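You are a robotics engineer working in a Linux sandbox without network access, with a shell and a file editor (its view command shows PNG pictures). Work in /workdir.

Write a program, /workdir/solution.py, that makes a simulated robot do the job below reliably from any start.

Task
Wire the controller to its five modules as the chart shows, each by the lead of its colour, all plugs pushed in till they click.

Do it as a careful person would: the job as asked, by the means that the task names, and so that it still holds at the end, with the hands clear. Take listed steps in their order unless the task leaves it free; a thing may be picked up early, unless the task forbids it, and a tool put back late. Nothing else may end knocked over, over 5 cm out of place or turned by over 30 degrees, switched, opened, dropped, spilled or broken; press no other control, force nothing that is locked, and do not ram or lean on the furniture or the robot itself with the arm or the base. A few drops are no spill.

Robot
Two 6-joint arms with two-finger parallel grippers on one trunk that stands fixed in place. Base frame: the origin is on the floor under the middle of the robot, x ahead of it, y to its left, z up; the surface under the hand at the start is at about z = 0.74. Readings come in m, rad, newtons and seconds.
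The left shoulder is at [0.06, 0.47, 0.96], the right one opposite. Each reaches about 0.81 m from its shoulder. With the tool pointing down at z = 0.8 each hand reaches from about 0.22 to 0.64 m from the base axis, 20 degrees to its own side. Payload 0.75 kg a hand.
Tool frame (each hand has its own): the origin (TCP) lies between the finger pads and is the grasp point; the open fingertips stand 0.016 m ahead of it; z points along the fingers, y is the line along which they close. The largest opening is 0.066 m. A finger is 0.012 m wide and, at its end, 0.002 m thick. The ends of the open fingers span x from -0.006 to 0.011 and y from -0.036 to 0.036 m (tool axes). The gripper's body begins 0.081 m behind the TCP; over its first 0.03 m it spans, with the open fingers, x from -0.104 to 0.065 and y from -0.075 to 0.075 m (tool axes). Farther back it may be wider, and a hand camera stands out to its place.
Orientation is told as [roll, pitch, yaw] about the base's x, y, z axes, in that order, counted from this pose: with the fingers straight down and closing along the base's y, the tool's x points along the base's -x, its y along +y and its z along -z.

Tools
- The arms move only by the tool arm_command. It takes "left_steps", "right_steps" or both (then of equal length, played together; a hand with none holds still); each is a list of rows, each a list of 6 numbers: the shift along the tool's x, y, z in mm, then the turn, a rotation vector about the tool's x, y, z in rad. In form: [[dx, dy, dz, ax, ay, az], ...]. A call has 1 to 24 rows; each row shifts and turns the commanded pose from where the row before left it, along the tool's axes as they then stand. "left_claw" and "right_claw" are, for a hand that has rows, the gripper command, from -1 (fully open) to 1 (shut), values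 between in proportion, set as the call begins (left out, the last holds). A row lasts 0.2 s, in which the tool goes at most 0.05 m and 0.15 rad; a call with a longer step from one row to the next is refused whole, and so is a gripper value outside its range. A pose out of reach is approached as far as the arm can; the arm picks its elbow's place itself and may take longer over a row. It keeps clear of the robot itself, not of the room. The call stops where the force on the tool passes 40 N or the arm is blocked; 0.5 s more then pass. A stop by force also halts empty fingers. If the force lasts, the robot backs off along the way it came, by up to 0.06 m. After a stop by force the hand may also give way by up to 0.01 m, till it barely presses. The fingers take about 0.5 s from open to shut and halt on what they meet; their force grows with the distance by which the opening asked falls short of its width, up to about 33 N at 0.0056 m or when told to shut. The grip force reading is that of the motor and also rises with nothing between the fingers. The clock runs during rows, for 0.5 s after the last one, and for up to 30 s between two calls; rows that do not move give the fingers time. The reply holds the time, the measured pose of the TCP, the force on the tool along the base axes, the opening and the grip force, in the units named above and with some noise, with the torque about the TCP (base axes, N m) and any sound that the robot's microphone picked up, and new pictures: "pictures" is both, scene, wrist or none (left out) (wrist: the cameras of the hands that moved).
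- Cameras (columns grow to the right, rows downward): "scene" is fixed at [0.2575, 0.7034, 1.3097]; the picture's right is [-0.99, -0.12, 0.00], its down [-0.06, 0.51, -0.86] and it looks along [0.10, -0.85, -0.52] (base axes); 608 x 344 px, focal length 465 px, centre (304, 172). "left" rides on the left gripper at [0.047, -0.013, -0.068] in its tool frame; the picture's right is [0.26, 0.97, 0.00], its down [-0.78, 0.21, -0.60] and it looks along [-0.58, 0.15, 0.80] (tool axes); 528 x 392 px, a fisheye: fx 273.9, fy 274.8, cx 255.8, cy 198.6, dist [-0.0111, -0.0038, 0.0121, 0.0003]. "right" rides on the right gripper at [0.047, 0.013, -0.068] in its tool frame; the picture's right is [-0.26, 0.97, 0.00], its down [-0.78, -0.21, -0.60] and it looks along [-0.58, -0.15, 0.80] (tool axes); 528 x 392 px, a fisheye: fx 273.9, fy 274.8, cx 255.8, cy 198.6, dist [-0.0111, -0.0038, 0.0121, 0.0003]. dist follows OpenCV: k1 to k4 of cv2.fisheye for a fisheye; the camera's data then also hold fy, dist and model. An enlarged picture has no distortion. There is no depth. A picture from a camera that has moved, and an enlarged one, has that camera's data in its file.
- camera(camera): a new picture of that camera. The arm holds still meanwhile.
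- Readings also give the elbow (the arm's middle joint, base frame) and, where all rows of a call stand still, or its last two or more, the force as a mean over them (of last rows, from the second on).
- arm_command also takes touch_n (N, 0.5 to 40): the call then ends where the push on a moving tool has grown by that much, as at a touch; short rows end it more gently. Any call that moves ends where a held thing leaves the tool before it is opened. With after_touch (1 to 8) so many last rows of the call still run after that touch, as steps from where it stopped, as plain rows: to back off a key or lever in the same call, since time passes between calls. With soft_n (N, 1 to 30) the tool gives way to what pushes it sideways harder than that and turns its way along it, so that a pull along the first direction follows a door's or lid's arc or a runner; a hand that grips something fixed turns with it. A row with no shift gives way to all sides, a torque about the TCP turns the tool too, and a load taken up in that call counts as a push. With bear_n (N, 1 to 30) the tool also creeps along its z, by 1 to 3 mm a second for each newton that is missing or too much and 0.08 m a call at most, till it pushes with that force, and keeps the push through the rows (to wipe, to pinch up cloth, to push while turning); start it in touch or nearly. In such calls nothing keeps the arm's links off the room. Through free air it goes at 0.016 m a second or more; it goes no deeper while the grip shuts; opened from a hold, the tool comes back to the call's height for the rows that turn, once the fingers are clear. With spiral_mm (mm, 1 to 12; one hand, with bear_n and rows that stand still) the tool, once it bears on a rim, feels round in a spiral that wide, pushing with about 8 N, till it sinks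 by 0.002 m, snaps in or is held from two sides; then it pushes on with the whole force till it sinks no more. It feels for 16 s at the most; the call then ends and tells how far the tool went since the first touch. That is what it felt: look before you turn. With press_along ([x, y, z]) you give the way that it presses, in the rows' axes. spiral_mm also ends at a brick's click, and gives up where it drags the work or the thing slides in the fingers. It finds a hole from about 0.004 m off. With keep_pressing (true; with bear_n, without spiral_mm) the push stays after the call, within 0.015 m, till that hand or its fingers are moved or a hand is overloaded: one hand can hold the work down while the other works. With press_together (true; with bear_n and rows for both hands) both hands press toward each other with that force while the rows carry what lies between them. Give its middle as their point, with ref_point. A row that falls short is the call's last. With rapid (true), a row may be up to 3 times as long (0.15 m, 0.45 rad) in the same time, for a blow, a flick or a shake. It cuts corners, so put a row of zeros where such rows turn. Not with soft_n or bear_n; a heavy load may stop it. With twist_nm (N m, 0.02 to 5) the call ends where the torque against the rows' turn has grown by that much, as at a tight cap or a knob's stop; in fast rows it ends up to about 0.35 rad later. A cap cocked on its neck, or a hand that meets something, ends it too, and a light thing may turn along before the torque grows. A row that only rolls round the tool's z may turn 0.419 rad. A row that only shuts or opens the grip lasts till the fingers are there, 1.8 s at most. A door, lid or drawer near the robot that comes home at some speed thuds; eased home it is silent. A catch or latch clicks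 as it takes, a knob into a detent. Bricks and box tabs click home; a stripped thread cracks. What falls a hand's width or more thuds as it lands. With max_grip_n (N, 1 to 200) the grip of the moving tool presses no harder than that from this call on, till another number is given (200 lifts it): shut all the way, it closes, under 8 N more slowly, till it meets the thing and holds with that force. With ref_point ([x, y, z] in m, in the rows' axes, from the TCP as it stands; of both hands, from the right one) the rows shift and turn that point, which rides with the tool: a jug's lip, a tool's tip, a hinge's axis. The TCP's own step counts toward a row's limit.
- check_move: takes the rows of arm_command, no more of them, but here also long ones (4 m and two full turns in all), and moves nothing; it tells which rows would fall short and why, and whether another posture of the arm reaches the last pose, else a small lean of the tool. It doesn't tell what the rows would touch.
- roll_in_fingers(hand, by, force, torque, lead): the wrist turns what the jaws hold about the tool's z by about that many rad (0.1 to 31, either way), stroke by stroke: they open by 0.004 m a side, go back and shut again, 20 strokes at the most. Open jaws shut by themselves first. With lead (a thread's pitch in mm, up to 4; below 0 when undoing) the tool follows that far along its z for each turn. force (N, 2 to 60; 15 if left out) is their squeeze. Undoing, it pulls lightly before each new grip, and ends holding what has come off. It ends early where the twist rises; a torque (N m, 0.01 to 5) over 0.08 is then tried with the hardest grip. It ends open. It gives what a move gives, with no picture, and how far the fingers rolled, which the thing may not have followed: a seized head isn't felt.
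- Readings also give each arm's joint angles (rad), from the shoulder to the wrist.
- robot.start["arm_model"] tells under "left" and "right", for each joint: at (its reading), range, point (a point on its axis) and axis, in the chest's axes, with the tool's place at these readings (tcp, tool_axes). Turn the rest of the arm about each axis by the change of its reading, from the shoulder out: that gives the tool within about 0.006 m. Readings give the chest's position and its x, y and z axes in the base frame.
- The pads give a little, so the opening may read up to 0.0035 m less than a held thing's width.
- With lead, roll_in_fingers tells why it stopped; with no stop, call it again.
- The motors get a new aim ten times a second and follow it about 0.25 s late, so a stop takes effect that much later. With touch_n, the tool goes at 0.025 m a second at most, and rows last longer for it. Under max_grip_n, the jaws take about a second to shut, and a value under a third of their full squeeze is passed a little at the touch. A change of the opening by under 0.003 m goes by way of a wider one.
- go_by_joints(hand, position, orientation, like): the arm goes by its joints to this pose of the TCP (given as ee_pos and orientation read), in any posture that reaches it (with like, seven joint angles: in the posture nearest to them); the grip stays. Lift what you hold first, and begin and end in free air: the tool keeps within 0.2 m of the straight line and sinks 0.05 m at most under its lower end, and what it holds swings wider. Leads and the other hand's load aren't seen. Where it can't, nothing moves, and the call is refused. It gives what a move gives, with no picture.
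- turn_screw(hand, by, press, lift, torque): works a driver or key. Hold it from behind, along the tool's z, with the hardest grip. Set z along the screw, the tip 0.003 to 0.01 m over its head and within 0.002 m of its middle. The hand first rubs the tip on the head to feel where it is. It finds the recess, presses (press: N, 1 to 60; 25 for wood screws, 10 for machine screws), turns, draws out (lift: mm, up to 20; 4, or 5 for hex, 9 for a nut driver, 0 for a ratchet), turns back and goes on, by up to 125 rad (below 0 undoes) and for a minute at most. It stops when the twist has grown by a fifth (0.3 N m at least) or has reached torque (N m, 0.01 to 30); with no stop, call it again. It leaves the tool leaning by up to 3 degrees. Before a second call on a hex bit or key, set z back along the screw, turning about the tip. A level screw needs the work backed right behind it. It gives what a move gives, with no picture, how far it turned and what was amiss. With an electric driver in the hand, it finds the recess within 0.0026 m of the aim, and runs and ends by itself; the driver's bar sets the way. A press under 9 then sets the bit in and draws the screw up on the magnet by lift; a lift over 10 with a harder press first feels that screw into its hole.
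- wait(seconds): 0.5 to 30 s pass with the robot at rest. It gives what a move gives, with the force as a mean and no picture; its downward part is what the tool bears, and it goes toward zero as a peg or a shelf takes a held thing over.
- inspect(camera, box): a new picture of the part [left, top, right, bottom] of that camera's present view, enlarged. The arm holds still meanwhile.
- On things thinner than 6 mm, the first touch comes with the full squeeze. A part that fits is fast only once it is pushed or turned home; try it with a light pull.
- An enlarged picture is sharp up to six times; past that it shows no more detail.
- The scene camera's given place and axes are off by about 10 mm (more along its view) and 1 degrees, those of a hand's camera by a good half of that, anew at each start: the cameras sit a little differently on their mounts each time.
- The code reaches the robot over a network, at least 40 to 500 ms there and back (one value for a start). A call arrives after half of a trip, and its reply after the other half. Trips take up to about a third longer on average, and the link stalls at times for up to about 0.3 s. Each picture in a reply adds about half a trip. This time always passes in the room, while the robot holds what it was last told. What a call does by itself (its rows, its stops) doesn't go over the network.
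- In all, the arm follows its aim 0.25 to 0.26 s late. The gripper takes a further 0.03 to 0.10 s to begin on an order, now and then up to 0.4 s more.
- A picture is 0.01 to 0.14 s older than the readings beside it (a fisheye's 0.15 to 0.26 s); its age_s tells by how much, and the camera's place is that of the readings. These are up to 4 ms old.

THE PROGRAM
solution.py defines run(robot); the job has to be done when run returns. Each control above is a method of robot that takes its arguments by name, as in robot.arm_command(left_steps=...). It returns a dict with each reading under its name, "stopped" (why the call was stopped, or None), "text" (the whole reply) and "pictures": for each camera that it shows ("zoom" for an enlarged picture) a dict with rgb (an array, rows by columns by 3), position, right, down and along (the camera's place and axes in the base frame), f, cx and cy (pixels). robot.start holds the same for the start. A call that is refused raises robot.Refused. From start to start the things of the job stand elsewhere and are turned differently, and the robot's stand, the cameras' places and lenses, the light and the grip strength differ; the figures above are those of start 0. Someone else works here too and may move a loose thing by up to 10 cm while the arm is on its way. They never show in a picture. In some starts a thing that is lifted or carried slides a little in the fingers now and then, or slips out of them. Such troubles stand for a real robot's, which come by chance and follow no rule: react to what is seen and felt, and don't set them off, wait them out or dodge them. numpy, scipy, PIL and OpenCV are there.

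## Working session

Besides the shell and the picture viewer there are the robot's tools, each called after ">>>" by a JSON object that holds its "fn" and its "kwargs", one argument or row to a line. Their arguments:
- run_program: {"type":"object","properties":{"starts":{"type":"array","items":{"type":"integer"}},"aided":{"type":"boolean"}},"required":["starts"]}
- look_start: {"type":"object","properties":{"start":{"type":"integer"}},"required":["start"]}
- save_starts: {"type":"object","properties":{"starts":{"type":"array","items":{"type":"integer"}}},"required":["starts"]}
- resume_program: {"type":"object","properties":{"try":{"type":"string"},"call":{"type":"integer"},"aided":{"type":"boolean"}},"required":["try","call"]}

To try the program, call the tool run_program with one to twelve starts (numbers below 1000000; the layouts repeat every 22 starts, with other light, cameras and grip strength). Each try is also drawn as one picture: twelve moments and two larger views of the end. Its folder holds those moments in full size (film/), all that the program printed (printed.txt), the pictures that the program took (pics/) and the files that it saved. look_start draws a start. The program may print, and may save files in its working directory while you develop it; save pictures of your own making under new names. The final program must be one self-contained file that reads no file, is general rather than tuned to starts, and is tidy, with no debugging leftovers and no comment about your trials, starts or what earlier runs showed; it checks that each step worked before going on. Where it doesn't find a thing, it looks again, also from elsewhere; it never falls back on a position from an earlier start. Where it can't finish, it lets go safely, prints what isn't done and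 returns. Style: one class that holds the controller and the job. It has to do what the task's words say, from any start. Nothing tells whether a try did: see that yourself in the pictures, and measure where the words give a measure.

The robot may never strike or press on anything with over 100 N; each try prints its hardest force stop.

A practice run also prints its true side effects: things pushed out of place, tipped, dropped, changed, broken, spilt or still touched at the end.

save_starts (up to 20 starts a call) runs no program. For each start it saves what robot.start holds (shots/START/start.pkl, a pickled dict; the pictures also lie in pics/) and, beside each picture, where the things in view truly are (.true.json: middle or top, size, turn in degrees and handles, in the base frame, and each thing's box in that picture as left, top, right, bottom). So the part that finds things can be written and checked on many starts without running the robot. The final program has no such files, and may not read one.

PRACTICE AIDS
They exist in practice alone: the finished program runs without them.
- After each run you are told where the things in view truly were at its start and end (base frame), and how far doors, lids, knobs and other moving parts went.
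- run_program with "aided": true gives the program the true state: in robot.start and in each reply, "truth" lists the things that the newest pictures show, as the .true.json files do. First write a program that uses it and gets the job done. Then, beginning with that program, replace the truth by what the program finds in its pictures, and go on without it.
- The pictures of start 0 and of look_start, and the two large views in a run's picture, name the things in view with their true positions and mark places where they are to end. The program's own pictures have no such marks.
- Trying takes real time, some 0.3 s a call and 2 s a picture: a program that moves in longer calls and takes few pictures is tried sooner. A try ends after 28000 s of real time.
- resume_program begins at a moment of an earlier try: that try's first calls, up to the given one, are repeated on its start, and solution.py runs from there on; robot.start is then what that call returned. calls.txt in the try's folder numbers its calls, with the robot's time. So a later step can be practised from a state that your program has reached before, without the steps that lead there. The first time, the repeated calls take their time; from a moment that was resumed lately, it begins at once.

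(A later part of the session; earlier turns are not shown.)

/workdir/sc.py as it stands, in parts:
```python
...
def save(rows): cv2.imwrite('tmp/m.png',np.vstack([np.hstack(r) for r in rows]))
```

>>> {"fn": "run_program", "kwargs": {
  "starts": [194202,419738,606505,210177,781751,172020,825331,446964,809978,985500,262773,150783],
  "aided": false
}}

```text
start 194202: the program ran to its end; ended at 2049 s after 1097 calls; force stops 0; side effects: none; picture: runs/033_start194202/film.png
truly, at the start (base frame, m): green lead middle [0.278, 0.063, 0.743]; green plug middle [0.391, 0.084, 0.747], turned -93.0 degrees; green plug middle [0.388, 0.03, 0.747], turned -93.0 degrees; white lead middle [0.317, -0.172, 0.743]; white plug middle [0.425, -0.132, 0.747], turned -84.0 degrees; white plug middle [0.431, -0.186, 0.747], turned -84.0 degrees; black lead middle [0.306, -0.27, 0.743]; black plug middle [0.42, -0.266, 0.747], turned -102.0 degrees; black plug middle [0.41, -0.319, 0.747], turned -102.0 degrees; yellow lead middle [0.287, 0.229, 0.743]; yellow plug middle [0.402, 0.222, 0.747], turned -107.0 degrees; yellow plug middle [0.386, 0.17, 0.747], turned -107.0 degrees; red lead middle [0.364, -0.05, 0.743]; red plug middle [0.47, -0.005, 0.747], turned -81.0 degrees; red plug middle [0.478, -0.059, 0.747], turned -81.0 degrees; divider disc middle [0.348, -0.43, 0.747], turned -90.0 degrees
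truly, at the end (base frame, m): green lead middle [0.405, 0.117, 0.769]; green plug middle [0.507, 0.03, 0.781], turned 91.0 degrees; green plug middle [0.508, 0.205, 0.782], turned -90.0 degrees; white lead middle [0.404, 0.115, 0.771]; white plug middle [0.507, 0.069, 0.781], turned 95.0 degrees; white plug middle [0.508, 0.14, 0.782], turned 91.0 degrees; black lead middle [0.4, -0.12, 0.76]; black plug middle [0.508, -0.09, 0.781], turned -90.0 degrees; black plug middle [0.508, -0.158, 0.782], turned -90.0 degrees; yellow lead middle [0.433, -0.122, 0.771]; yellow plug middle [0.508, -0.22, 0.782], turned -91.0 degrees; yellow plug middle [0.507, -0.009, 0.781], turned 157.0 degrees; red lead middle [0.431, -0.157, 0.769]; red plug middle [0.508, -0.282, 0.781], turned -92.0 degrees; red plug middle [0.507, -0.05, 0.781], turned -65.0 degrees; divider disc middle [0.348, -0.43, 0.747], turned -90.0 degrees
Setback: a cable has caught on the plug
Setback: a cable has caught on the plug
Setback: the fingers did not close on the plug alone
Setback: a cable has caught on the plug
Setback: the plug did not click
All ten plugs have clicked in.

start 419738: the program ran to its end; ended at 970 s after 621 calls; force stops 0; side effects: none; picture: runs/033_start419738/film.png
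truly, at the start (base frame, m): green lead middle [0.272, 0.11, 0.743]; green plug middle [0.382, 0.143, 0.747], turned -87.0 degrees; green plug middle [0.385, 0.089, 0.747], turned -87.0 degrees; white lead middle [0.28, -0.12, 0.745]; white plug middle [0.392, -0.094, 0.747], turned -86.0 degrees; white plug middle [0.391, -0.147, 0.747], turned -91.0 degrees; black lead middle [0.352, -0.089, 0.744]; black plug middle [0.465, -0.058, 0.747], turned -87.0 degrees; black plug middle [0.463, -0.114, 0.747], turned -88.0 degrees; yellow lead middle [0.37, 0.191, 0.743]; yellow plug middle [0.478, 0.167, 0.747], turned -109.0 degrees; yellow plug middle [0.461, 0.115, 0.747], turned -109.0 degrees; red lead middle [0.333, -0.039, 0.744]; red plug middle [0.411, 0.046, 0.747], turned -58.0 degrees; red plug middle [0.441, 0.0, 0.747], turned -57.0 degrees; top cover middle [0.433, -0.355, 0.747], turned -90.0 degrees
truly, at the end (base frame, m): green lead middle [0.407, 0.161, 0.768]; green plug middle [0.508, 0.08, 0.782], turned 91.0 degrees; green plug middle [0.508, 0.255, 0.782], turned -90.0 degrees; white lead middle [0.399, 0.153, 0.763]; white plug middle [0.507, 0.119, 0.781], turned 95.0 degrees; white plug middle [0.508, 0.19, 0.781], turned 90.0 degrees; black lead middle [0.399, -0.081, 0.77]; black plug middle [0.508, -0.108, 0.782], turned -90.0 degrees; black plug middle [0.508, -0.04, 0.781], turned 88.0 degrees; yellow lead middle [0.412, -0.058, 0.765]; yellow plug middle [0.507, 0.039, 0.781], turned -89.0 degrees; yellow plug middle [0.508, -0.17, 0.782], turned -91.0 degrees; red lead middle [0.415, -0.117, 0.76]; red plug middle [0.507, 0.0, 0.782], turned -90.0 degrees; red plug middle [0.508, -0.232, 0.782], turned -90.0 degrees; divider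 disc middle [0.348, -0.38, 0.747], turned -90.0 degrees
All ten plugs have clicked in.

start 606505: the program ran to its end; ended at 917 s after 580 calls; force stops 0; side effects: none; picture: runs/033_start606505/film.png
truly, at the start (base frame, m): green lead middle [0.383, 0.214, 0.743]; green plug middle [0.497, 0.196, 0.747], turned -113.0 degrees; green plug middle [0.476, 0.147, 0.747], turned -113.0 degrees; white lead middle [0.299, 0.004, 0.743]; white plug middle [0.413, -0.011, 0.747], turned -111.0 degrees; white plug middle [0.393, -0.061, 0.747], turned -111.0 degrees; black lead middle [0.266, -0.141, 0.743]; black plug middle [0.377, -0.11, 0.747], turned -88.0 degrees; black plug middle [0.379, -0.164, 0.747], turned -88.0 degrees; yellow lead middle [0.282, 0.26, 0.744]; yellow plug middle [0.395, 0.279, 0.747], turned -94.0 degrees; yellow plug middle [0.392, 0.225, 0.748], turned -94.0 degrees; red lead middle [0.352, 0.095, 0.743]; red plug middle [0.467, 0.096, 0.747], turned -103.0 degrees; red plug middle [0.455, 0.043, 0.747], turned -103.0 degrees; top cover middle [0.433, -0.305, 0.747], turned -90.0 degrees
truly, at the end (base frame, m): green lead middle [0.408, 0.214, 0.764]; green plug middle [0.507, 0.13, 0.781], turned 94.0 degrees; green plug middle [0.507, 0.305, 0.781], turned -88.0 degrees; white lead middle [0.404, 0.201, 0.772]; white plug middle [0.508, 0.17, 0.782], turned -91.0 degrees; white plug middle [0.508, 0.24, 0.782], turned -89.0 degrees; black lead middle [0.4, -0.038, 0.768]; black plug middle [0.508, -0.058, 0.782], turned -90.0 degrees; black plug middle [0.507, 0.009, 0.782], turned 91.0 degrees; yellow lead middle [0.41, -0.013, 0.765]; yellow plug middle [0.508, 0.09, 0.782], turned -89.0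 degrees; yellow plug middle [0.508, -0.12, 0.782], turned -90.0 degrees; red lead middle [0.415, -0.065, 0.759]; red plug middle [0.507, 0.05, 0.781], turned -88.0 degrees; red plug middle [0.508, -0.182, 0.782], turned -90.0 degrees; lamp core middle [0.343, -0.405, 0.752], turned -90.0 degrees
All ten plugs have clicked in.

start 210177: the program ran to its end; ended at 1313 s after 789 calls; force stops 0; side effects: none; picture: runs/033_start210177/film.png
truly, at the start (base frame, m): green lead middle [0.294, 0.148, 0.743]; green plug middle [0.408, 0.139, 0.747], turned -108.0 degrees; green plug middle [0.391, 0.087, 0.747], turned -108.0 degrees; white lead middle [0.273, -0.134, 0.743]; white plug middle [0.376, -0.082, 0.747], turned -76.0 degrees; white plug middle [0.387, -0.134, 0.747], turned -81.0 degrees; black lead middle [0.261, -0.2, 0.744]; black plug middle [0.372, -0.184, 0.747], turned -93.0 degrees; black plug middle [0.372, -0.24, 0.747], turned -98.0 degrees; yellow lead middle [0.319, 0.242, 0.743]; yellow plug middle [0.43, 0.27, 0.747], turned -90.0 degrees; yellow plug middle [0.43, 0.216, 0.747], turned -90.0 degrees; red lead middle [0.295, -0.013, 0.743]; red plug middle [0.397, 0.039, 0.747], turned -77.0 degrees; red plug middle [0.41, -0.014, 0.747], turned -77.0 degrees; top cover middle [0.383, -0.355, 0.747], turned -90.0 degrees
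truly, at the end (base frame, m): green lead middle [0.355, 0.168, 0.77]; green plug middle [0.458, 0.08, 0.781], turned 91.0 degrees; green plug middle [0.458, 0.255, 0.782], turned -90.0 degrees; white lead middle [0.358, 0.158, 0.772]; white plug middle [0.458, 0.19, 0.782], turned 90.0 degrees; white plug middle [0.458, 0.12, 0.782], turned -84.0 degrees; black lead middle [0.351, -0.084, 0.764]; black plug middle [0.458, -0.04, 0.782], turned -89.0 degrees; black plug middle [0.457, -0.107, 0.783], turned -92.0 degrees; yellow lead middle [0.359, -0.064, 0.769]; yellow plug middle [0.458, 0.04, 0.782], turned -89.0 degrees; yellow plug middle [0.458, -0.17, 0.782], turned -91.0 degrees; red lead middle [0.369, -0.12, 0.768]; red plug middle [0.458, -0.232, 0.782], turned 87.0 degrees; red plug middle [0.458, 0.0, 0.782], turned 90.0 degrees; divider disc middle [0.298, -0.38, 0.747], turned -90.0 degrees
truly, parts that move: door lever turns from 0 (shut) to 40 (open) degrees: -0 at the start, -0 to -0 on the way, -0 at the end
Setback: a cable has caught on the plug
Setback: a cable has caught on the plug
Setback: a cable has caught on the plug
All ten plugs have clicked in.

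start 781751: the program ran to its end; ended at 1291 s after 708 calls; force stops 0; side effects: none; picture: runs/033_start781751/film.png
truly, at the start (base frame, m): green lead middle [0.334, 0.046, 0.743]; green plug middle [0.44, 0.09, 0.747], turned -81.0 degrees; green plug middle [0.448, 0.036, 0.747], turned -81.0 degrees; white lead middle [0.325, -0.121, 0.744]; white plug middle [0.441, -0.105, 0.747], turned -95.0 degrees; white plug middle [0.431, -0.155, 0.747], turned -97.0 degrees; black lead middle [0.327, -0.197, 0.746]; black plug middle [0.435, -0.235, 0.747], turned -124.0 degrees; black plug middle [0.406, -0.279, 0.747], turned -125.0 degrees; yellow lead middle [0.275, 0.164, 0.743]; yellow plug middle [0.387, 0.189, 0.747], turned -91.0 degrees; yellow plug middle [0.386, 0.135, 0.747], turned -91.0 degrees; red lead middle [0.276, -0.042, 0.743]; red plug middle [0.383, -0.001, 0.747], turned -83.0 degrees; red plug middle [0.39, -0.055, 0.747], turned -83.0 degrees
truly, at the end (base frame, m): green lead middle [0.408, 0.111, 0.766]; green plug middle [0.507, 0.03, 0.781], turned 93.0 degrees; green plug middle [0.507, 0.205, 0.781], turned -90.0 degrees; white lead middle [0.4, 0.101, 0.765]; white plug middle [0.508, 0.07, 0.781], turned 93.0 degrees; white plug middle [0.508, 0.14, 0.781], turned 94.0 degrees; black lead middle [0.408, -0.135, 0.758]; black plug middle [0.508, -0.158, 0.782], turned -91.0 degrees; black plug middle [0.508, -0.09, 0.782], turned -91.0 degrees; yellow lead middle [0.41, -0.114, 0.761]; yellow plug middle [0.507, -0.01, 0.781], turned -92.0 degrees; yellow plug middle [0.507, -0.22, 0.781], turned -90.0 degrees; red lead middle [0.417, -0.162, 0.764]; red plug middle [0.508, -0.282, 0.781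], turned -91.0 degrees; red plug middle [0.507, -0.049, 0.781], turned 88.0 degrees; divider disc middle [0.348, -0.43, 0.747], turned -90.0 degrees
All ten plugs have clicked in.

start 172020: the program ran to its end; ended at 994 s after 624 calls; force stops 0; side effects: none; picture: runs/033_start172020/film.png
truly, at the start (base frame, m): green lead middle [0.264, 0.183, 0.743]; green plug middle [0.379, 0.187, 0.747], turned -102.0 degrees; green plug middle [0.368, 0.134, 0.747], turned -102.0 degrees; white lead middle [0.302, -0.094, 0.743]; white plug middle [0.386, -0.015, 0.747], turned -60.0 degrees; white plug middle [0.413, -0.063, 0.747], turned -60.0 degrees; black lead middle [0.38, -0.191, 0.743]; black plug middle [0.492, -0.165, 0.747], turned -91.0 degrees; black plug middle [0.492, -0.22, 0.747], turned -91.0 degrees; yellow lead middle [0.379, 0.315, 0.743]; yellow plug middle [0.492, 0.294, 0.747], turned -115.0 degrees; yellow plug middle [0.47, 0.244, 0.747], turned -115.0 degrees; red lead middle [0.345, 0.047, 0.743]; red plug middle [0.46, 0.059, 0.747], turned -98.0 degrees; red plug middle [0.452, 0.005, 0.747], turned -98.0 degrees; top cover middle [0.433, -0.305, 0.747], turned -90.0 degrees
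truly, at the end (base frame, m): green lead middle [0.411, 0.211, 0.764]; green plug middle [0.508, 0.13, 0.782], turned 91.0 degrees; green plug middle [0.508, 0.305, 0.782], turned -89.0 degrees; white lead middle [0.4, 0.214, 0.761]; white plug middle [0.508, 0.24, 0.782], turned -90.0 degrees; white plug middle [0.508, 0.17, 0.781], turned -89.0 degrees; black lead middle [0.399, -0.02, 0.764]; black plug middle [0.508, 0.01, 0.782], turned -90.0 degrees; black plug middle [0.508, -0.058, 0.781], turned -91.0 degrees; yellow lead middle [0.414, -0.019, 0.768]; yellow plug middle [0.507, -0.119, 0.782], turned 88.0 degrees; yellow plug middle [0.507, 0.089, 0.781], turned -88.0 degrees; red lead middle [0.416, -0.067, 0.762]; red plug middle [0.508, 0.05, 0.782], turned -89.0 degrees; red plug middle [0.508, -0.182, 0.782], turned -91.0 degrees; lamp core middle [0.343, -0.405, 0.752], turned -90.0 degrees
All ten plugs have clicked in.

start 825331: the program ran to its end; ended at 1329 s after 620 calls; force stops 0; side effects: none; picture: runs/033_start825331/film.png
truly, at the start (base frame, m): green lead middle [0.325, 0.248, 0.743]; green plug middle [0.442, 0.253, 0.747], turned -107.0 degrees; green plug middle [0.427, 0.201, 0.747], turned -107.0 degrees; white lead middle [0.341, 0.014, 0.743]; white plug middle [0.452, 0.044, 0.747], turned -89.0 degrees; white plug middle [0.453, -0.01, 0.747], turned -89.0 degrees; black lead middle [0.378, -0.131, 0.743]; black plug middle [0.466, -0.056, 0.747], turned -63.0 degrees; black plug middle [0.49, -0.104, 0.747], turned -63.0 degrees; yellow lead middle [0.27, 0.353, 0.743]; yellow plug middle [0.384, 0.333, 0.747], turned -114.0 degrees; yellow plug middle [0.362, 0.283, 0.747], turned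 -114.0 degrees; red lead middle [0.359, 0.168, 0.743]; red plug middle [0.472, 0.145, 0.747], turned -115.0 degrees; red plug middle [0.449, 0.096, 0.747], turned -115.0 degrees; top cover middle [0.433, -0.255, 0.747], turned -90.0 degrees
truly, at the end (base frame, m): green lead middle [0.407, 0.262, 0.759]; green plug middle [0.508, 0.355, 0.781], turned -90.0 degrees; green plug middle [0.508, 0.18, 0.782], turned -90.0 degrees; white lead middle [0.399, 0.255, 0.759]; white plug middle [0.508, 0.29, 0.781], turned -90.0 degrees; white plug middle [0.508, 0.22, 0.781], turned -89.0 degrees; black lead middle [0.401, 0.018, 0.756]; black plug middle [0.508, 0.059, 0.781], turned -89.0 degrees; black plug middle [0.507, -0.008, 0.781], turned -90.0 degrees; yellow lead middle [0.411, 0.029, 0.763]; yellow plug middle [0.507, 0.139, 0.781], turned -89.0 degrees; yellow plug middle [0.508, -0.07, 0.782], turned -91.0 degrees; red lead middle [0.42, -0.017, 0.765]; red plug middle [0.508, -0.132, 0.782], turned 92.0 degrees; red plug middle [0.508, 0.1, 0.782], turned -89.0 degrees; lamp core middle [0.343, -0.355, 0.752], turned -90.0 degrees
Setback: the plug is not where it was seen
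All ten plugs have clicked in.

start 446964: the program ran to its end; ended at 1014 s after 597 calls; force stops 0; side effects: none; picture: runs/033_start446964/film.png
truly, at the start (base frame, m): green lead middle [0.28, 0.081, 0.743]; green plug middle [0.394, 0.097, 0.747], turned -96.0 degrees; green plug middle [0.388, 0.043, 0.747], turned -96.0 degrees; white lead middle [0.277, -0.102, 0.745]; white plug middle [0.389, -0.125, 0.747], turned -114.0 degrees; white plug middle [0.366, -0.174, 0.747], turned -115.0 degrees; black lead middle [0.355, -0.323, 0.743]; black plug middle [0.443, -0.249, 0.747], turned -64.0 degrees; black plug middle [0.467, -0.298, 0.747], turned -64.0 degrees; yellow lead middle [0.304, 0.231, 0.743]; yellow plug middle [0.412, 0.189, 0.747], turned -125.0 degrees; yellow plug middle [0.38, 0.145, 0.747], turned -125.0 degrees; red lead middle [0.357, -0.078, 0.743]; red plug middle [0.459, -0.026, 0.747], turned -76.0 degrees; red plug middle [0.472, -0.078, 0.747], turned -76.0 degrees; divider disc middle [0.348, -0.43, 0.747], turned -90.0 degrees
truly, at the end (base frame, m): green lead middle [0.407, 0.11, 0.767]; green plug middle [0.507, 0.029, 0.781], turned 93.0 degrees; green plug middle [0.507, 0.205, 0.781], turned -89.0 degrees; white lead middle [0.399, 0.098, 0.764]; white plug middle [0.507, 0.069, 0.781], turned 91.0 degrees; white plug middle [0.507, 0.14, 0.781], turned 91.0 degrees; black lead middle [0.4, -0.136, 0.757]; black plug middle [0.508, -0.09, 0.781], turned -91.0 degrees; black plug middle [0.507, -0.158, 0.781], turned -90.0 degrees; yellow lead middle [0.41, -0.114, 0.763]; yellow plug middle [0.508, -0.01, 0.782], turned -91.0 degrees; yellow plug middle [0.507, -0.22, 0.781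], turned -89.0 degrees; red lead middle [0.419, -0.164, 0.763]; red plug middle [0.508, -0.282, 0.782], turned -90.0 degrees; red plug middle [0.507, -0.05, 0.781], turned 89.0 degrees; divider disc middle [0.348, -0.43, 0.747], turned -90.0 degrees
All ten plugs have clicked in.

start 809978: the program ran to its end; ended at 1268 s after 627 calls; force stops 0; side effects: none; picture: runs/033_start809978/film.png
truly, at the start (base frame, m): green lead middle [0.307, 0.135, 0.744]; green plug middle [0.422, 0.151, 0.747], turned -97.0 degrees; green plug middle [0.415, 0.097, 0.747], turned -95.0 degrees; white lead middle [0.282, -0.124, 0.743]; white plug middle [0.39, -0.09, 0.747], turned -84.0 degrees; white plug middle [0.395, -0.142, 0.747], turned -91.0 degrees; black lead middle [0.308, -0.192, 0.744]; black plug middle [0.422, -0.196, 0.747], turned -104.0 degrees; black plug middle [0.407, -0.25, 0.747], turned -107.0 degrees; yellow lead middle [0.352, 0.277, 0.743]; yellow plug middle [0.466, 0.293, 0.747], turned -96.0 degrees; yellow plug middle [0.46, 0.239, 0.747], turned -96.0 degrees; red lead middle [0.318, 0.067, 0.744]; red plug middle [0.424, 0.04, 0.747], turned -118.0 degrees; red plug middle [0.407, -0.014, 0.747], turned -122.0 degrees; top cover middle [0.433, -0.355, 0.747], turned -90.0 degrees
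truly, at the end (base frame, m): green lead middle [0.409, 0.16, 0.774]; green plug middle [0.508, 0.08, 0.782], turned 92.0 degrees; green plug middle [0.508, 0.255, 0.782], turned -89.0 degrees; white lead middle [0.399, 0.158, 0.763]; white plug middle [0.507, 0.12, 0.781], turned 90.0 degrees; white plug middle [0.508, 0.19, 0.782], turned 90.0 degrees; black lead middle [0.401, -0.087, 0.758]; black plug middle [0.508, -0.039, 0.781], turned -91.0 degrees; black plug middle [0.508, -0.108, 0.781], turned -90.0 degrees; yellow lead middle [0.41, -0.068, 0.767]; yellow plug middle [0.508, -0.169, 0.782], turned 90.0 degrees; yellow plug middle [0.507, 0.039, 0.781], turned -89.0 degrees; red lead middle [0.414, -0.116, 0.764]; red plug middle [0.508, 0.0, 0.781], turned -90.0 degrees; red plug middle [0.508, -0.232, 0.782], turned -90.0 degrees; divider disc middle [0.348, -0.38, 0.747], turned -90.0 degrees
All ten plugs have clicked in.

start 985500: the program ran to its end; ended at 1003 s after 619 calls; force stops 0; side effects: none; picture: runs/033_start985500/film.png
truly, at the start (base frame, m): green lead middle [0.349, 0.069, 0.743]; green plug middle [0.455, 0.112, 0.747], turned -81.0 degrees; green plug middle [0.463, 0.059, 0.747], turned -81.0 degrees; white lead middle [0.293, -0.133, 0.745]; white plug middle [0.406, -0.106, 0.748], turned -81.0 degrees; white plug middle [0.404, -0.159, 0.747], turned -96.0 degrees; black lead middle [0.357, -0.191, 0.743]; black plug middle [0.475, -0.196, 0.747], turned -114.0 degrees; black plug middle [0.453, -0.245, 0.747], turned -114.0 degrees; yellow lead middle [0.264, 0.22, 0.743]; yellow plug middle [0.377, 0.203, 0.747], turned -113.0 degrees; yellow plug middle [0.356, 0.152, 0.747],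 turned -113.0 degrees; red lead middle [0.368, -0.097, 0.743]; red plug middle [0.473, -0.053, 0.747], turned -82.0 degrees; red plug middle [0.483, -0.107, 0.747], turned -81.0 degrees; divider disc middle [0.348, -0.43, 0.747], turned -90.0 degrees
truly, at the end (base frame, m): green lead middle [0.41, 0.11, 0.765]; green plug middle [0.507, 0.029, 0.781], turned 93.0 degrees; green plug middle [0.508, 0.205, 0.782], turned -89.0 degrees; white lead middle [0.403, 0.109, 0.766]; white plug middle [0.508, 0.07, 0.782], turned 91.0 degrees; white plug middle [0.508, 0.14, 0.782], turned -90.0 degrees; black lead middle [0.411, -0.121, 0.767]; black plug middle [0.508, -0.158, 0.782], turned -90.0 degrees; black plug middle [0.508, -0.089, 0.782], turned 85.0 degrees; yellow lead middle [0.408, -0.118, 0.77]; yellow plug middle [0.507, -0.01, 0.781], turned -92.0 degrees; yellow plug middle [0.507, -0.22, 0.781], turned -90.0 degrees; red lead middle [0.419, -0.163, 0.76]; red plug middle [0.508, -0.282, 0.782], turned -90.0 degrees; red plug middle [0.508, -0.05, 0.781], turned 91.0 degrees; divider disc middle [0.348, -0.43, 0.747], turned -90.0 degrees
All ten plugs have clicked in.

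start 262773: the program ran to its end; ended at 893 s after 573 calls; force stops 0; side effects: none; picture: runs/033_start262773/film.png
truly, at the start (base frame, m): green lead middle [0.364, 0.194, 0.743]; green plug middle [0.478, 0.178, 0.747], turned -112.0 degrees; green plug middle [0.458, 0.128, 0.747], turned -112.0 degrees; white lead middle [0.328, -0.056, 0.745]; white plug middle [0.432, -0.006, 0.747], turned -78.0 degrees; white plug middle [0.443, -0.059, 0.747], turned -79.0 degrees; black lead middle [0.398, -0.094, 0.743]; black plug middle [0.503, -0.141, 0.747], turned -128.0 degrees; black plug middle [0.47, -0.183, 0.747], turned -128.0 degrees; yellow lead middle [0.321, 0.292, 0.743]; yellow plug middle [0.434, 0.314, 0.747], turned -93.0 degrees; yellow plug middle [0.431, 0.26, 0.747], turned -93.0 degrees; red lead middle [0.357, 0.066, 0.743]; red plug middle [0.471, 0.086, 0.747], turned -94.0 degrees; red plug middle [0.467, 0.032, 0.747], turned -94.0 degrees; top cover middle [0.433, -0.305, 0.747], turned -90.0 degrees
truly, at the end (base frame, m): green lead middle [0.407, 0.21, 0.77]; green plug middle [0.508, 0.13, 0.782], turned 91.0 degrees; green plug middle [0.508, 0.305, 0.782], turned -90.0 degrees; white lead middle [0.4, 0.205, 0.763]; white plug middle [0.507, 0.24, 0.781], turned -89.0 degrees; white plug middle [0.508, 0.17, 0.781], turned -89.0 degrees; black lead middle [0.404, -0.044, 0.757]; black plug middle [0.508, 0.01, 0.781], turned -89.0 degrees; black plug middle [0.508, -0.058, 0.781], turned -90.0 degrees; yellow lead middle [0.41, -0.013, 0.761]; yellow plug middle [0.507, 0.09, 0.781], turned -89.0 degrees; yellow plug middle [0.508, -0.12, 0.782], turned -90.0 degrees; red lead middle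 [0.414, -0.067, 0.762]; red plug middle [0.507, 0.049, 0.782], turned -88.0 degrees; red plug middle [0.508, -0.182, 0.782], turned -90.0 degrees; lamp core middle [0.343, -0.405, 0.752], turned -90.0 degrees
All ten plugs have clicked in.

start 150783: the program ran to its end; ended at 1042 s after 606 calls; force stops 0; side effects: none; picture: runs/033_start150783/film.png
truly, at the start (base frame, m): green lead middle [0.289, 0.084, 0.744]; green plug middle [0.401, 0.104, 0.748], turned -88.0 degrees; green plug middle [0.4, 0.052, 0.747], turned -93.0 degrees; white lead middle [0.308, -0.14, 0.743]; white plug middle [0.418, -0.107, 0.747], turned -87.0 degrees; white plug middle [0.42, -0.162, 0.747], turned -87.0 degrees; black lead middle [0.332, -0.306, 0.743]; black plug middle [0.439, -0.263, 0.747], turned -82.0 degrees; black plug middle [0.446, -0.317, 0.747], turned -82.0 degrees; yellow lead middle [0.336, 0.143, 0.743]; yellow plug middle [0.416, 0.226, 0.747], turned -59.0 degrees; yellow plug middle [0.445, 0.179, 0.747], turned -59.0 degrees; red lead middle [0.304, -0.016, 0.743]; red plug middle [0.416, 0.011, 0.747], turned -90.0 degrees; red plug middle [0.416, -0.043, 0.747], turned -90.0 degrees; divider disc middle [0.348, -0.43, 0.747], turned -90.0 degrees
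truly, at the end (base frame, m): green lead middle [0.409, 0.112, 0.764]; green plug middle [0.508, 0.03, 0.782], turned 90.0 degrees; green plug middle [0.508, 0.205, 0.782], turned -89.0 degrees; white lead middle [0.409, 0.116, 0.766]; white plug middle [0.507, 0.139, 0.781], turned -95.0 degrees; white plug middle [0.508, 0.07, 0.782], turned 87.0 degrees; black lead middle [0.406, -0.133, 0.761]; black plug middle [0.508, -0.158, 0.782], turned -91.0 degrees; black plug middle [0.508, -0.09, 0.781], turned -90.0 degrees; yellow lead middle [0.41, -0.116, 0.764]; yellow plug middle [0.508, -0.01, 0.782], turned -91.0 degrees; yellow plug middle [0.508, -0.22, 0.782], turned -90.0 degrees; red lead middle [0.414, -0.165, 0.765]; red plug middle [0.508, -0.05, 0.782], turned -90.0 degrees; red plug middle [0.508, -0.282, 0.782], turned -90.0 degrees; divider disc middle [0.348, -0.43, 0.747], turned -90.0 degrees
All ten plugs have clicked in.
```

```bash
cd /workdir && md5sum solution.py runs/032_start834276/solution.py runs/033_start194202/solution.py && cat runs/03[23]_*/printed.txt | sort | uniq -c | sort -rn; echo "tries with setbacks: $(grep -l Setback runs/03[23]_*/printed.txt | wc -l)"
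python3 - <<'E'
import glob
for d in sorted(glob.glob('runs/03[23]_*')):
    L=[l.split() for l in open(d+'/calls.txt')]
    k=[l[-1] for l in L]
    idx=[i for i in range(len(k)-1) if k[i]=='camera' and k[i+1]=='inspect']
    print(d,'socket-check rounds',len(idx)/5,[L[i][1] for i in idx[::5]],'end',L[-1][1])
E
python3 -c "
from PIL import Image
import os
d='runs/033_start194202/pics/'
fs=sorted([f for f in os.listdir(d) if f.endswith('.png')],key=lambda f:int(f.split('_')[0]))[-20:]
print(fs)
W=320
im=Image.new('RGB',(W*5,260*4))
for i,f in enumerate(fs):
    a=Image.open(d+f).convert('RGB'); a.thumbnail((W,260)); im.paste(a,((i%5)*W,(i//5)*260))
im.save('/tmp/m.png')
"
```

```text
14cf1db00632d6add5000f75a59d8a4d  solution.py
14cf1db00632d6add5000f75a59d8a4d  runs/032_start834276/solution.py
14cf1db00632d6add5000f75a59d8a4d  runs/033_start194202/solution.py
     24 All ten plugs have clicked in.
      9 Setback: a cable has caught on the plug
      3 Setback: the plug is out of reach
      2 Setback: the plug is not where it was seen
      2 Setback: the plug does not sit in the fingers as it should
      2 Setback: the fingers did not close on the plug alone
      1 Setback: the plug did not click
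tries with setbacks: 8
runs/032_start320954 socket-check rounds 1.0 ['897.3'] end 1141.3
runs/032_start324065 socket-check rounds 1.0 ['685.8'] end 876.9
runs/032_start574131 socket-check rounds 1.0 ['877.8'] end 1081.1
runs/032_start69357 socket-check rounds 1.0 ['882.9'] end 1086.6
runs/032_start73684 socket-check rounds 2.0 ['825.6', '1128.2'] end 1347.0
runs/032_start804798 socket-check rounds 1.0 ['905.4'] end 1141.1
runs/032_start834276 socket-check rounds 3.0 ['737.0', '777.7', '1071.3'] end 1272.3
runs/032_start842769 socket-check rounds 1.0 ['1015.7'] end 1239.6
runs/032_start846449 socket-check rounds 1.0 ['728.9'] end 925.4
runs/032_start906838 socket-check rounds 1.0 ['1036.5'] end 1270.7
runs/032_start911433 socket-check rounds 1.0 ['891.2'] end 1088.3
runs/032_start91395 socket-check rounds 1.0 ['924.4'] end 1122.4
runs/033_start150783 socket-check rounds 1.0 ['833.3'] end 1041.5
runs/033_start172020 socket-check rounds 1.0 ['804.1'] end 994.4
runs/033_start194202 socket-check rounds 5.0 ['826.8', '1024.7', '1432.3', '1488.7', '1830.2'] end 2049.0
runs/033_start210177 socket-check rounds 3.0 ['670.4', '711.9', '1121.7'] end 1312.6
runs/033_start262773 socket-check rounds 1.0 ['702.2'] end 893.0
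runs/033_start419738 socket-check rounds 1.0 ['774.2'] end 970.0
runs/033_start446964 socket-check rounds 1.0 ['809.7'] end 1014.2
runs/033_start606505 socket-check rounds 1.0 ['720.6'] end 916.7
runs/033_start781751 socket-check rounds 1.0 ['1067.4'] end 1291.1
runs/033_start809978 socket-check rounds 1.0 ['1024.5'] end 1268.3
runs/033_start825331 socket-check rounds 1.0 ['1070.9'] end 1329.2
runs/033_start985500 socket-check rounds 1.0 ['803.0'] end 1003.4
['1038_right.png', '1039_zoom.png', '1041_right.png', '1042_zoom.png', '1044_right.png', '1045_zoom.png', '1048_left.png', '1049_zoom.png', '1051_left.png', '1052_zoom.png', '1055_zoom.png', '1067_zoom.png', '1077_zoom.png', '1090_zoom.png', '1104_zoom.png', '1115_zoom.png', '1126_zoom.png', '1136_zoom.png', '1146_zoom.png', '1157_zoom.png']
```

View /tmp/m.png

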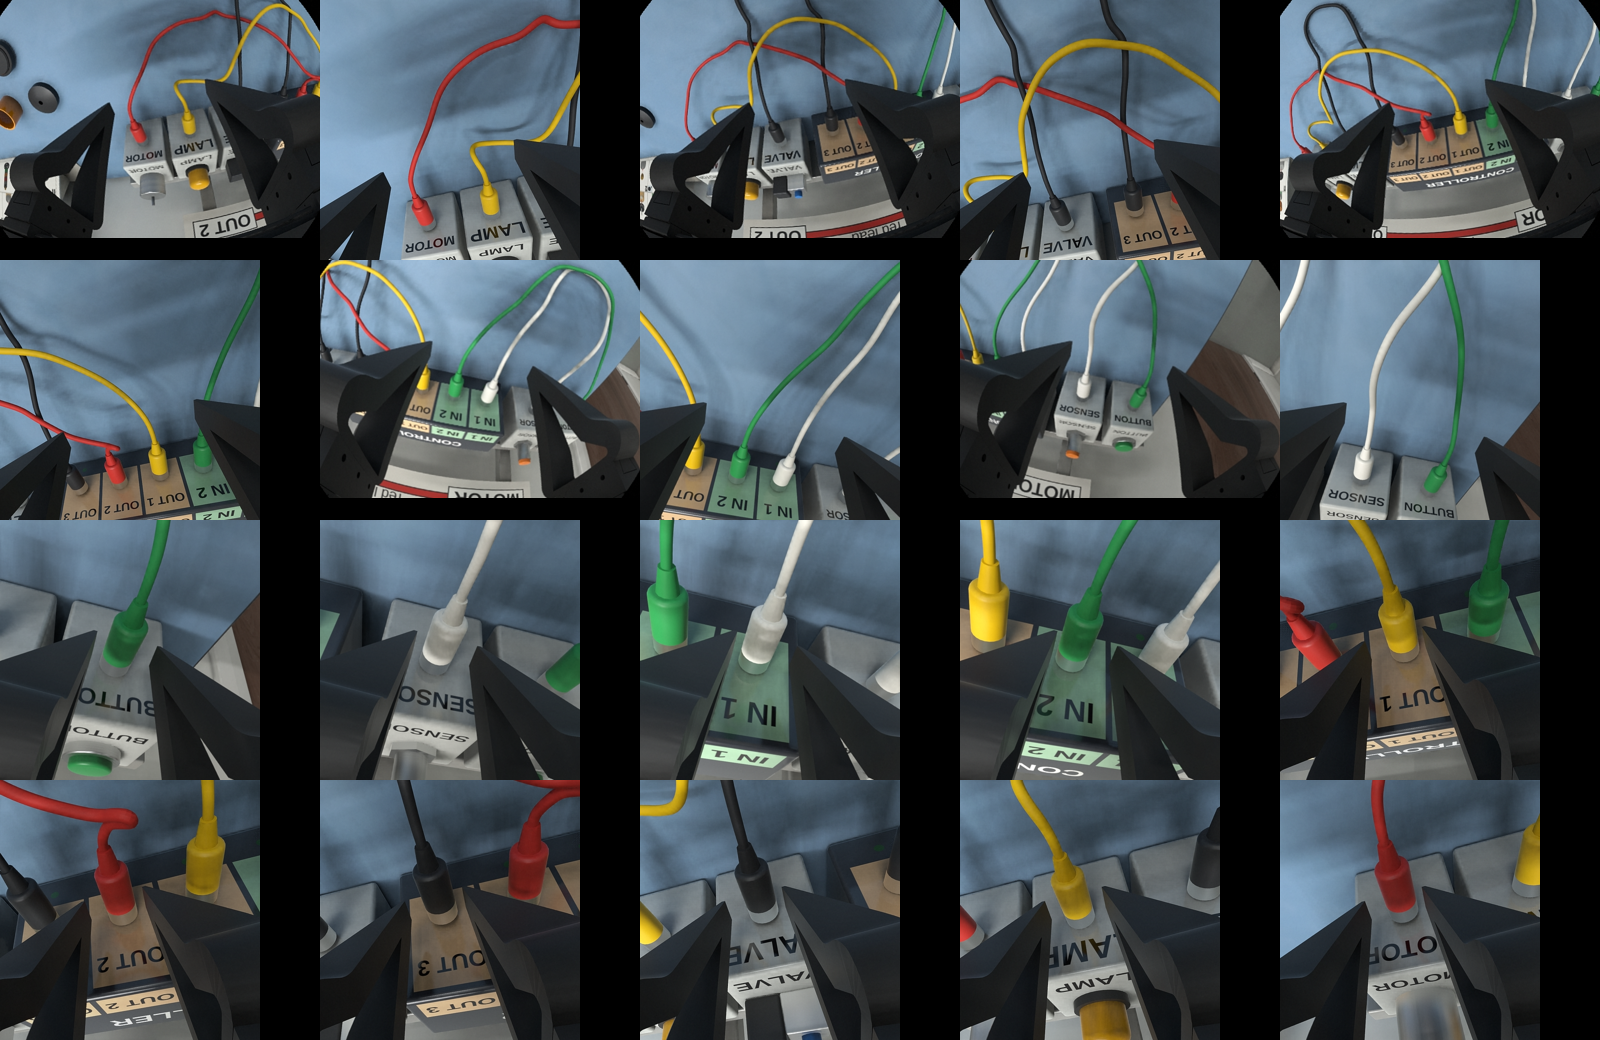

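View /workdir/runs/033_start194202/film.png

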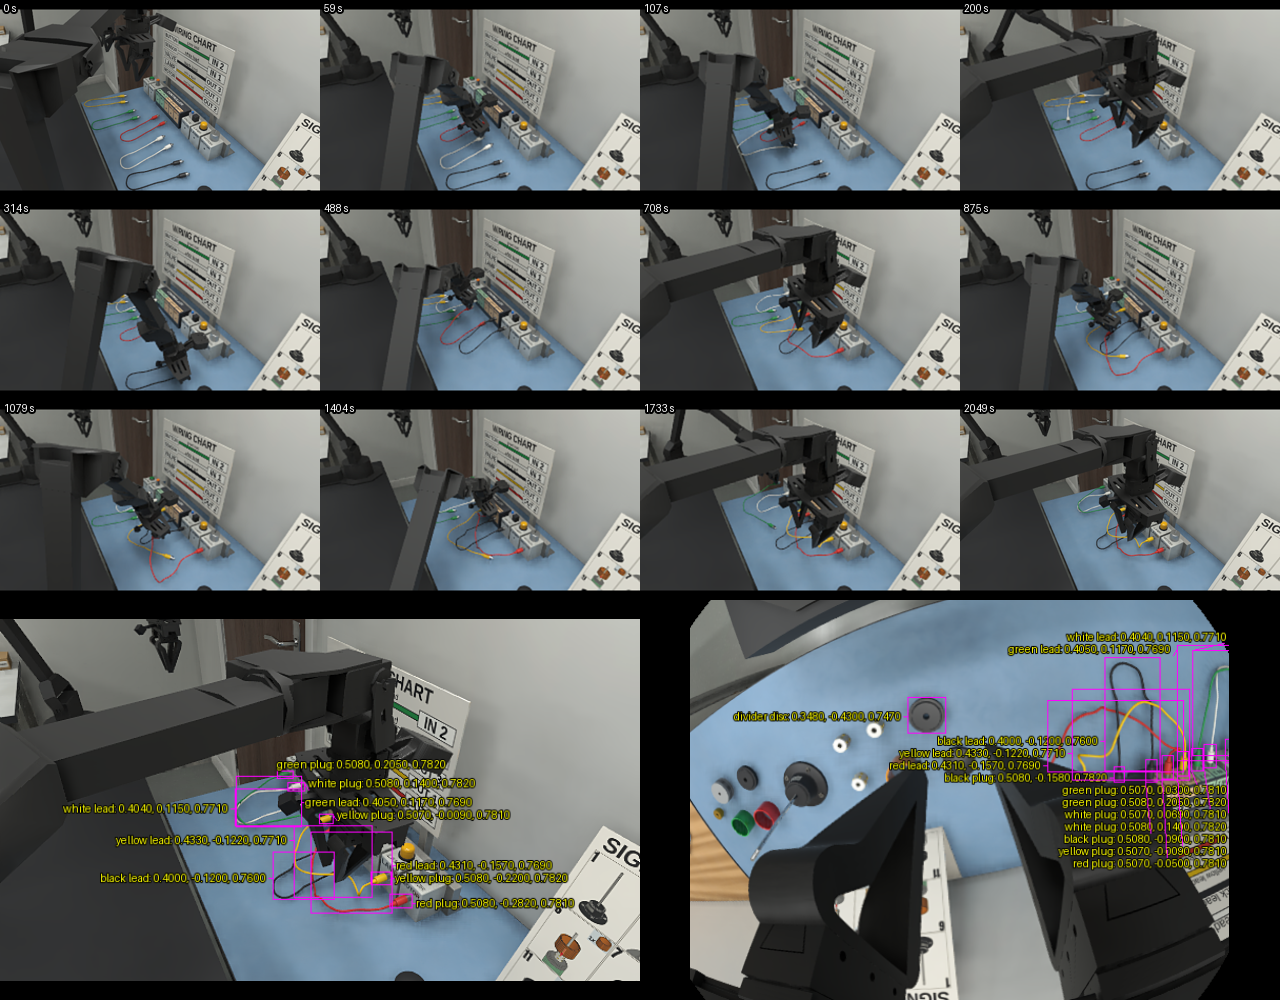

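```bash
cd /workdir && python3 - <<'E'
import os
from PIL import Image, ImageDraw
rows=[]
for d in ['runs/032_start73684','runs/032_start834276','runs/033_start210177','runs/033_start194202']:
    fs=sorted([f for f in os.listdir(d+'/pics') if f.endswith('.png')],key=lambda f:int(f.split('_')[0]))
    n=[int(f.split('_')[0]) for f in fs]
    z=[fs[i+1] for i in range(len(fs)-1) if 'zoom' not in fs[i] and 'zoom' in fs[i+1] and n[i+1]==n[i]+1 and n[i]>10]
    print(d,len(z),z)
    for r in range(0,len(z)-5,5):
        rows.append((d,z[r:r+5]))
S=215
im=Image.new('RGB',(S*5,S*len(rows)))
for j,(d,z) in enumerate(rows):
    for i,f in enumerate(z):
        a=Image.open(d+'/pics/'+f).convert('RGB').resize((S,S)); ImageDraw.Draw(a).text((2,2),d[14:]+' '+f[:-9],fill=(255,0,255)); im.paste(a,(i*S,j*S))
im.save('/tmp/m2.png'); print(im.size)
E
```

```text
runs/032_start73684 10 ['516_zoom.png', '519_zoom.png', '523_zoom.png', '526_zoom.png', '529_zoom.png', '688_zoom.png', '691_zoom.png', '695_zoom.png', '698_zoom.png', '701_zoom.png']
runs/032_start834276 15 ['497_zoom.png', '500_zoom.png', '504_zoom.png', '507_zoom.png', '510_zoom.png', '528_zoom.png', '531_zoom.png', '535_zoom.png', '538_zoom.png', '541_zoom.png', '729_zoom.png', '732_zoom.png', '736_zoom.png', '739_zoom.png', '742_zoom.png']
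runs/033_start210177 15 ['422_zoom.png', '425_zoom.png', '429_zoom.png', '432_zoom.png', '435_zoom.png', '453_zoom.png', '456_zoom.png', '460_zoom.png', '463_zoom.png', '466_zoom.png', '722_zoom.png', '725_zoom.png', '729_zoom.png', '732_zoom.png', '735_zoom.png']
runs/033_start194202 25 ['473_zoom.png', '476_zoom.png', '480_zoom.png', '484_zoom.png', '487_zoom.png', '588_zoom.png', '591_zoom.png', '594_zoom.png', '598_zoom.png', '601_zoom.png', '805_zoom.png', '808_zoom.png', '811_zoom.png', '815_zoom.png', '818_zoom.png', '841_zoom.png', '844_zoom.png', '847_zoom.png', '851_zoom.png', '854_zoom.png', '1039_zoom.png', '1042_zoom.png', '1045_zoom.png', '1049_zoom.png', '1052_zoom.png']
(1075, 1935)
```

View /tmp/m2.png

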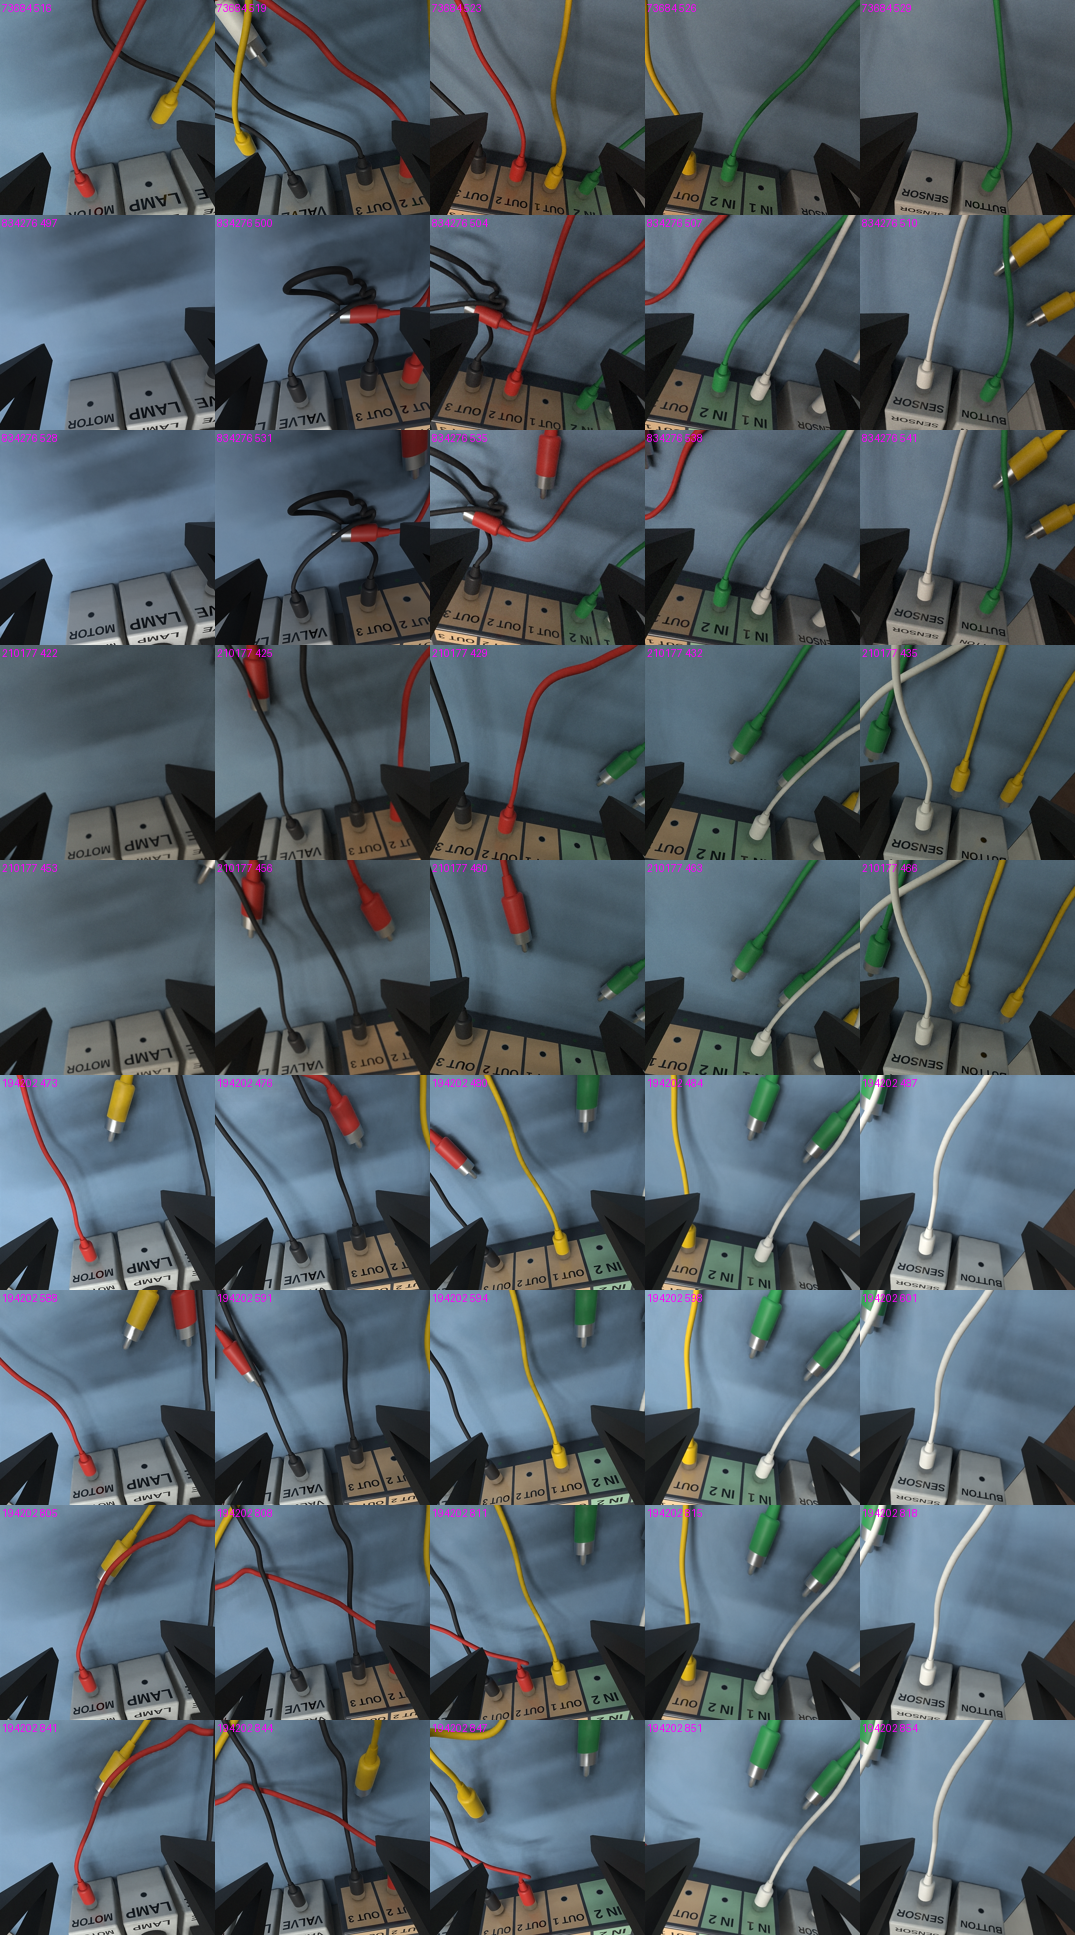

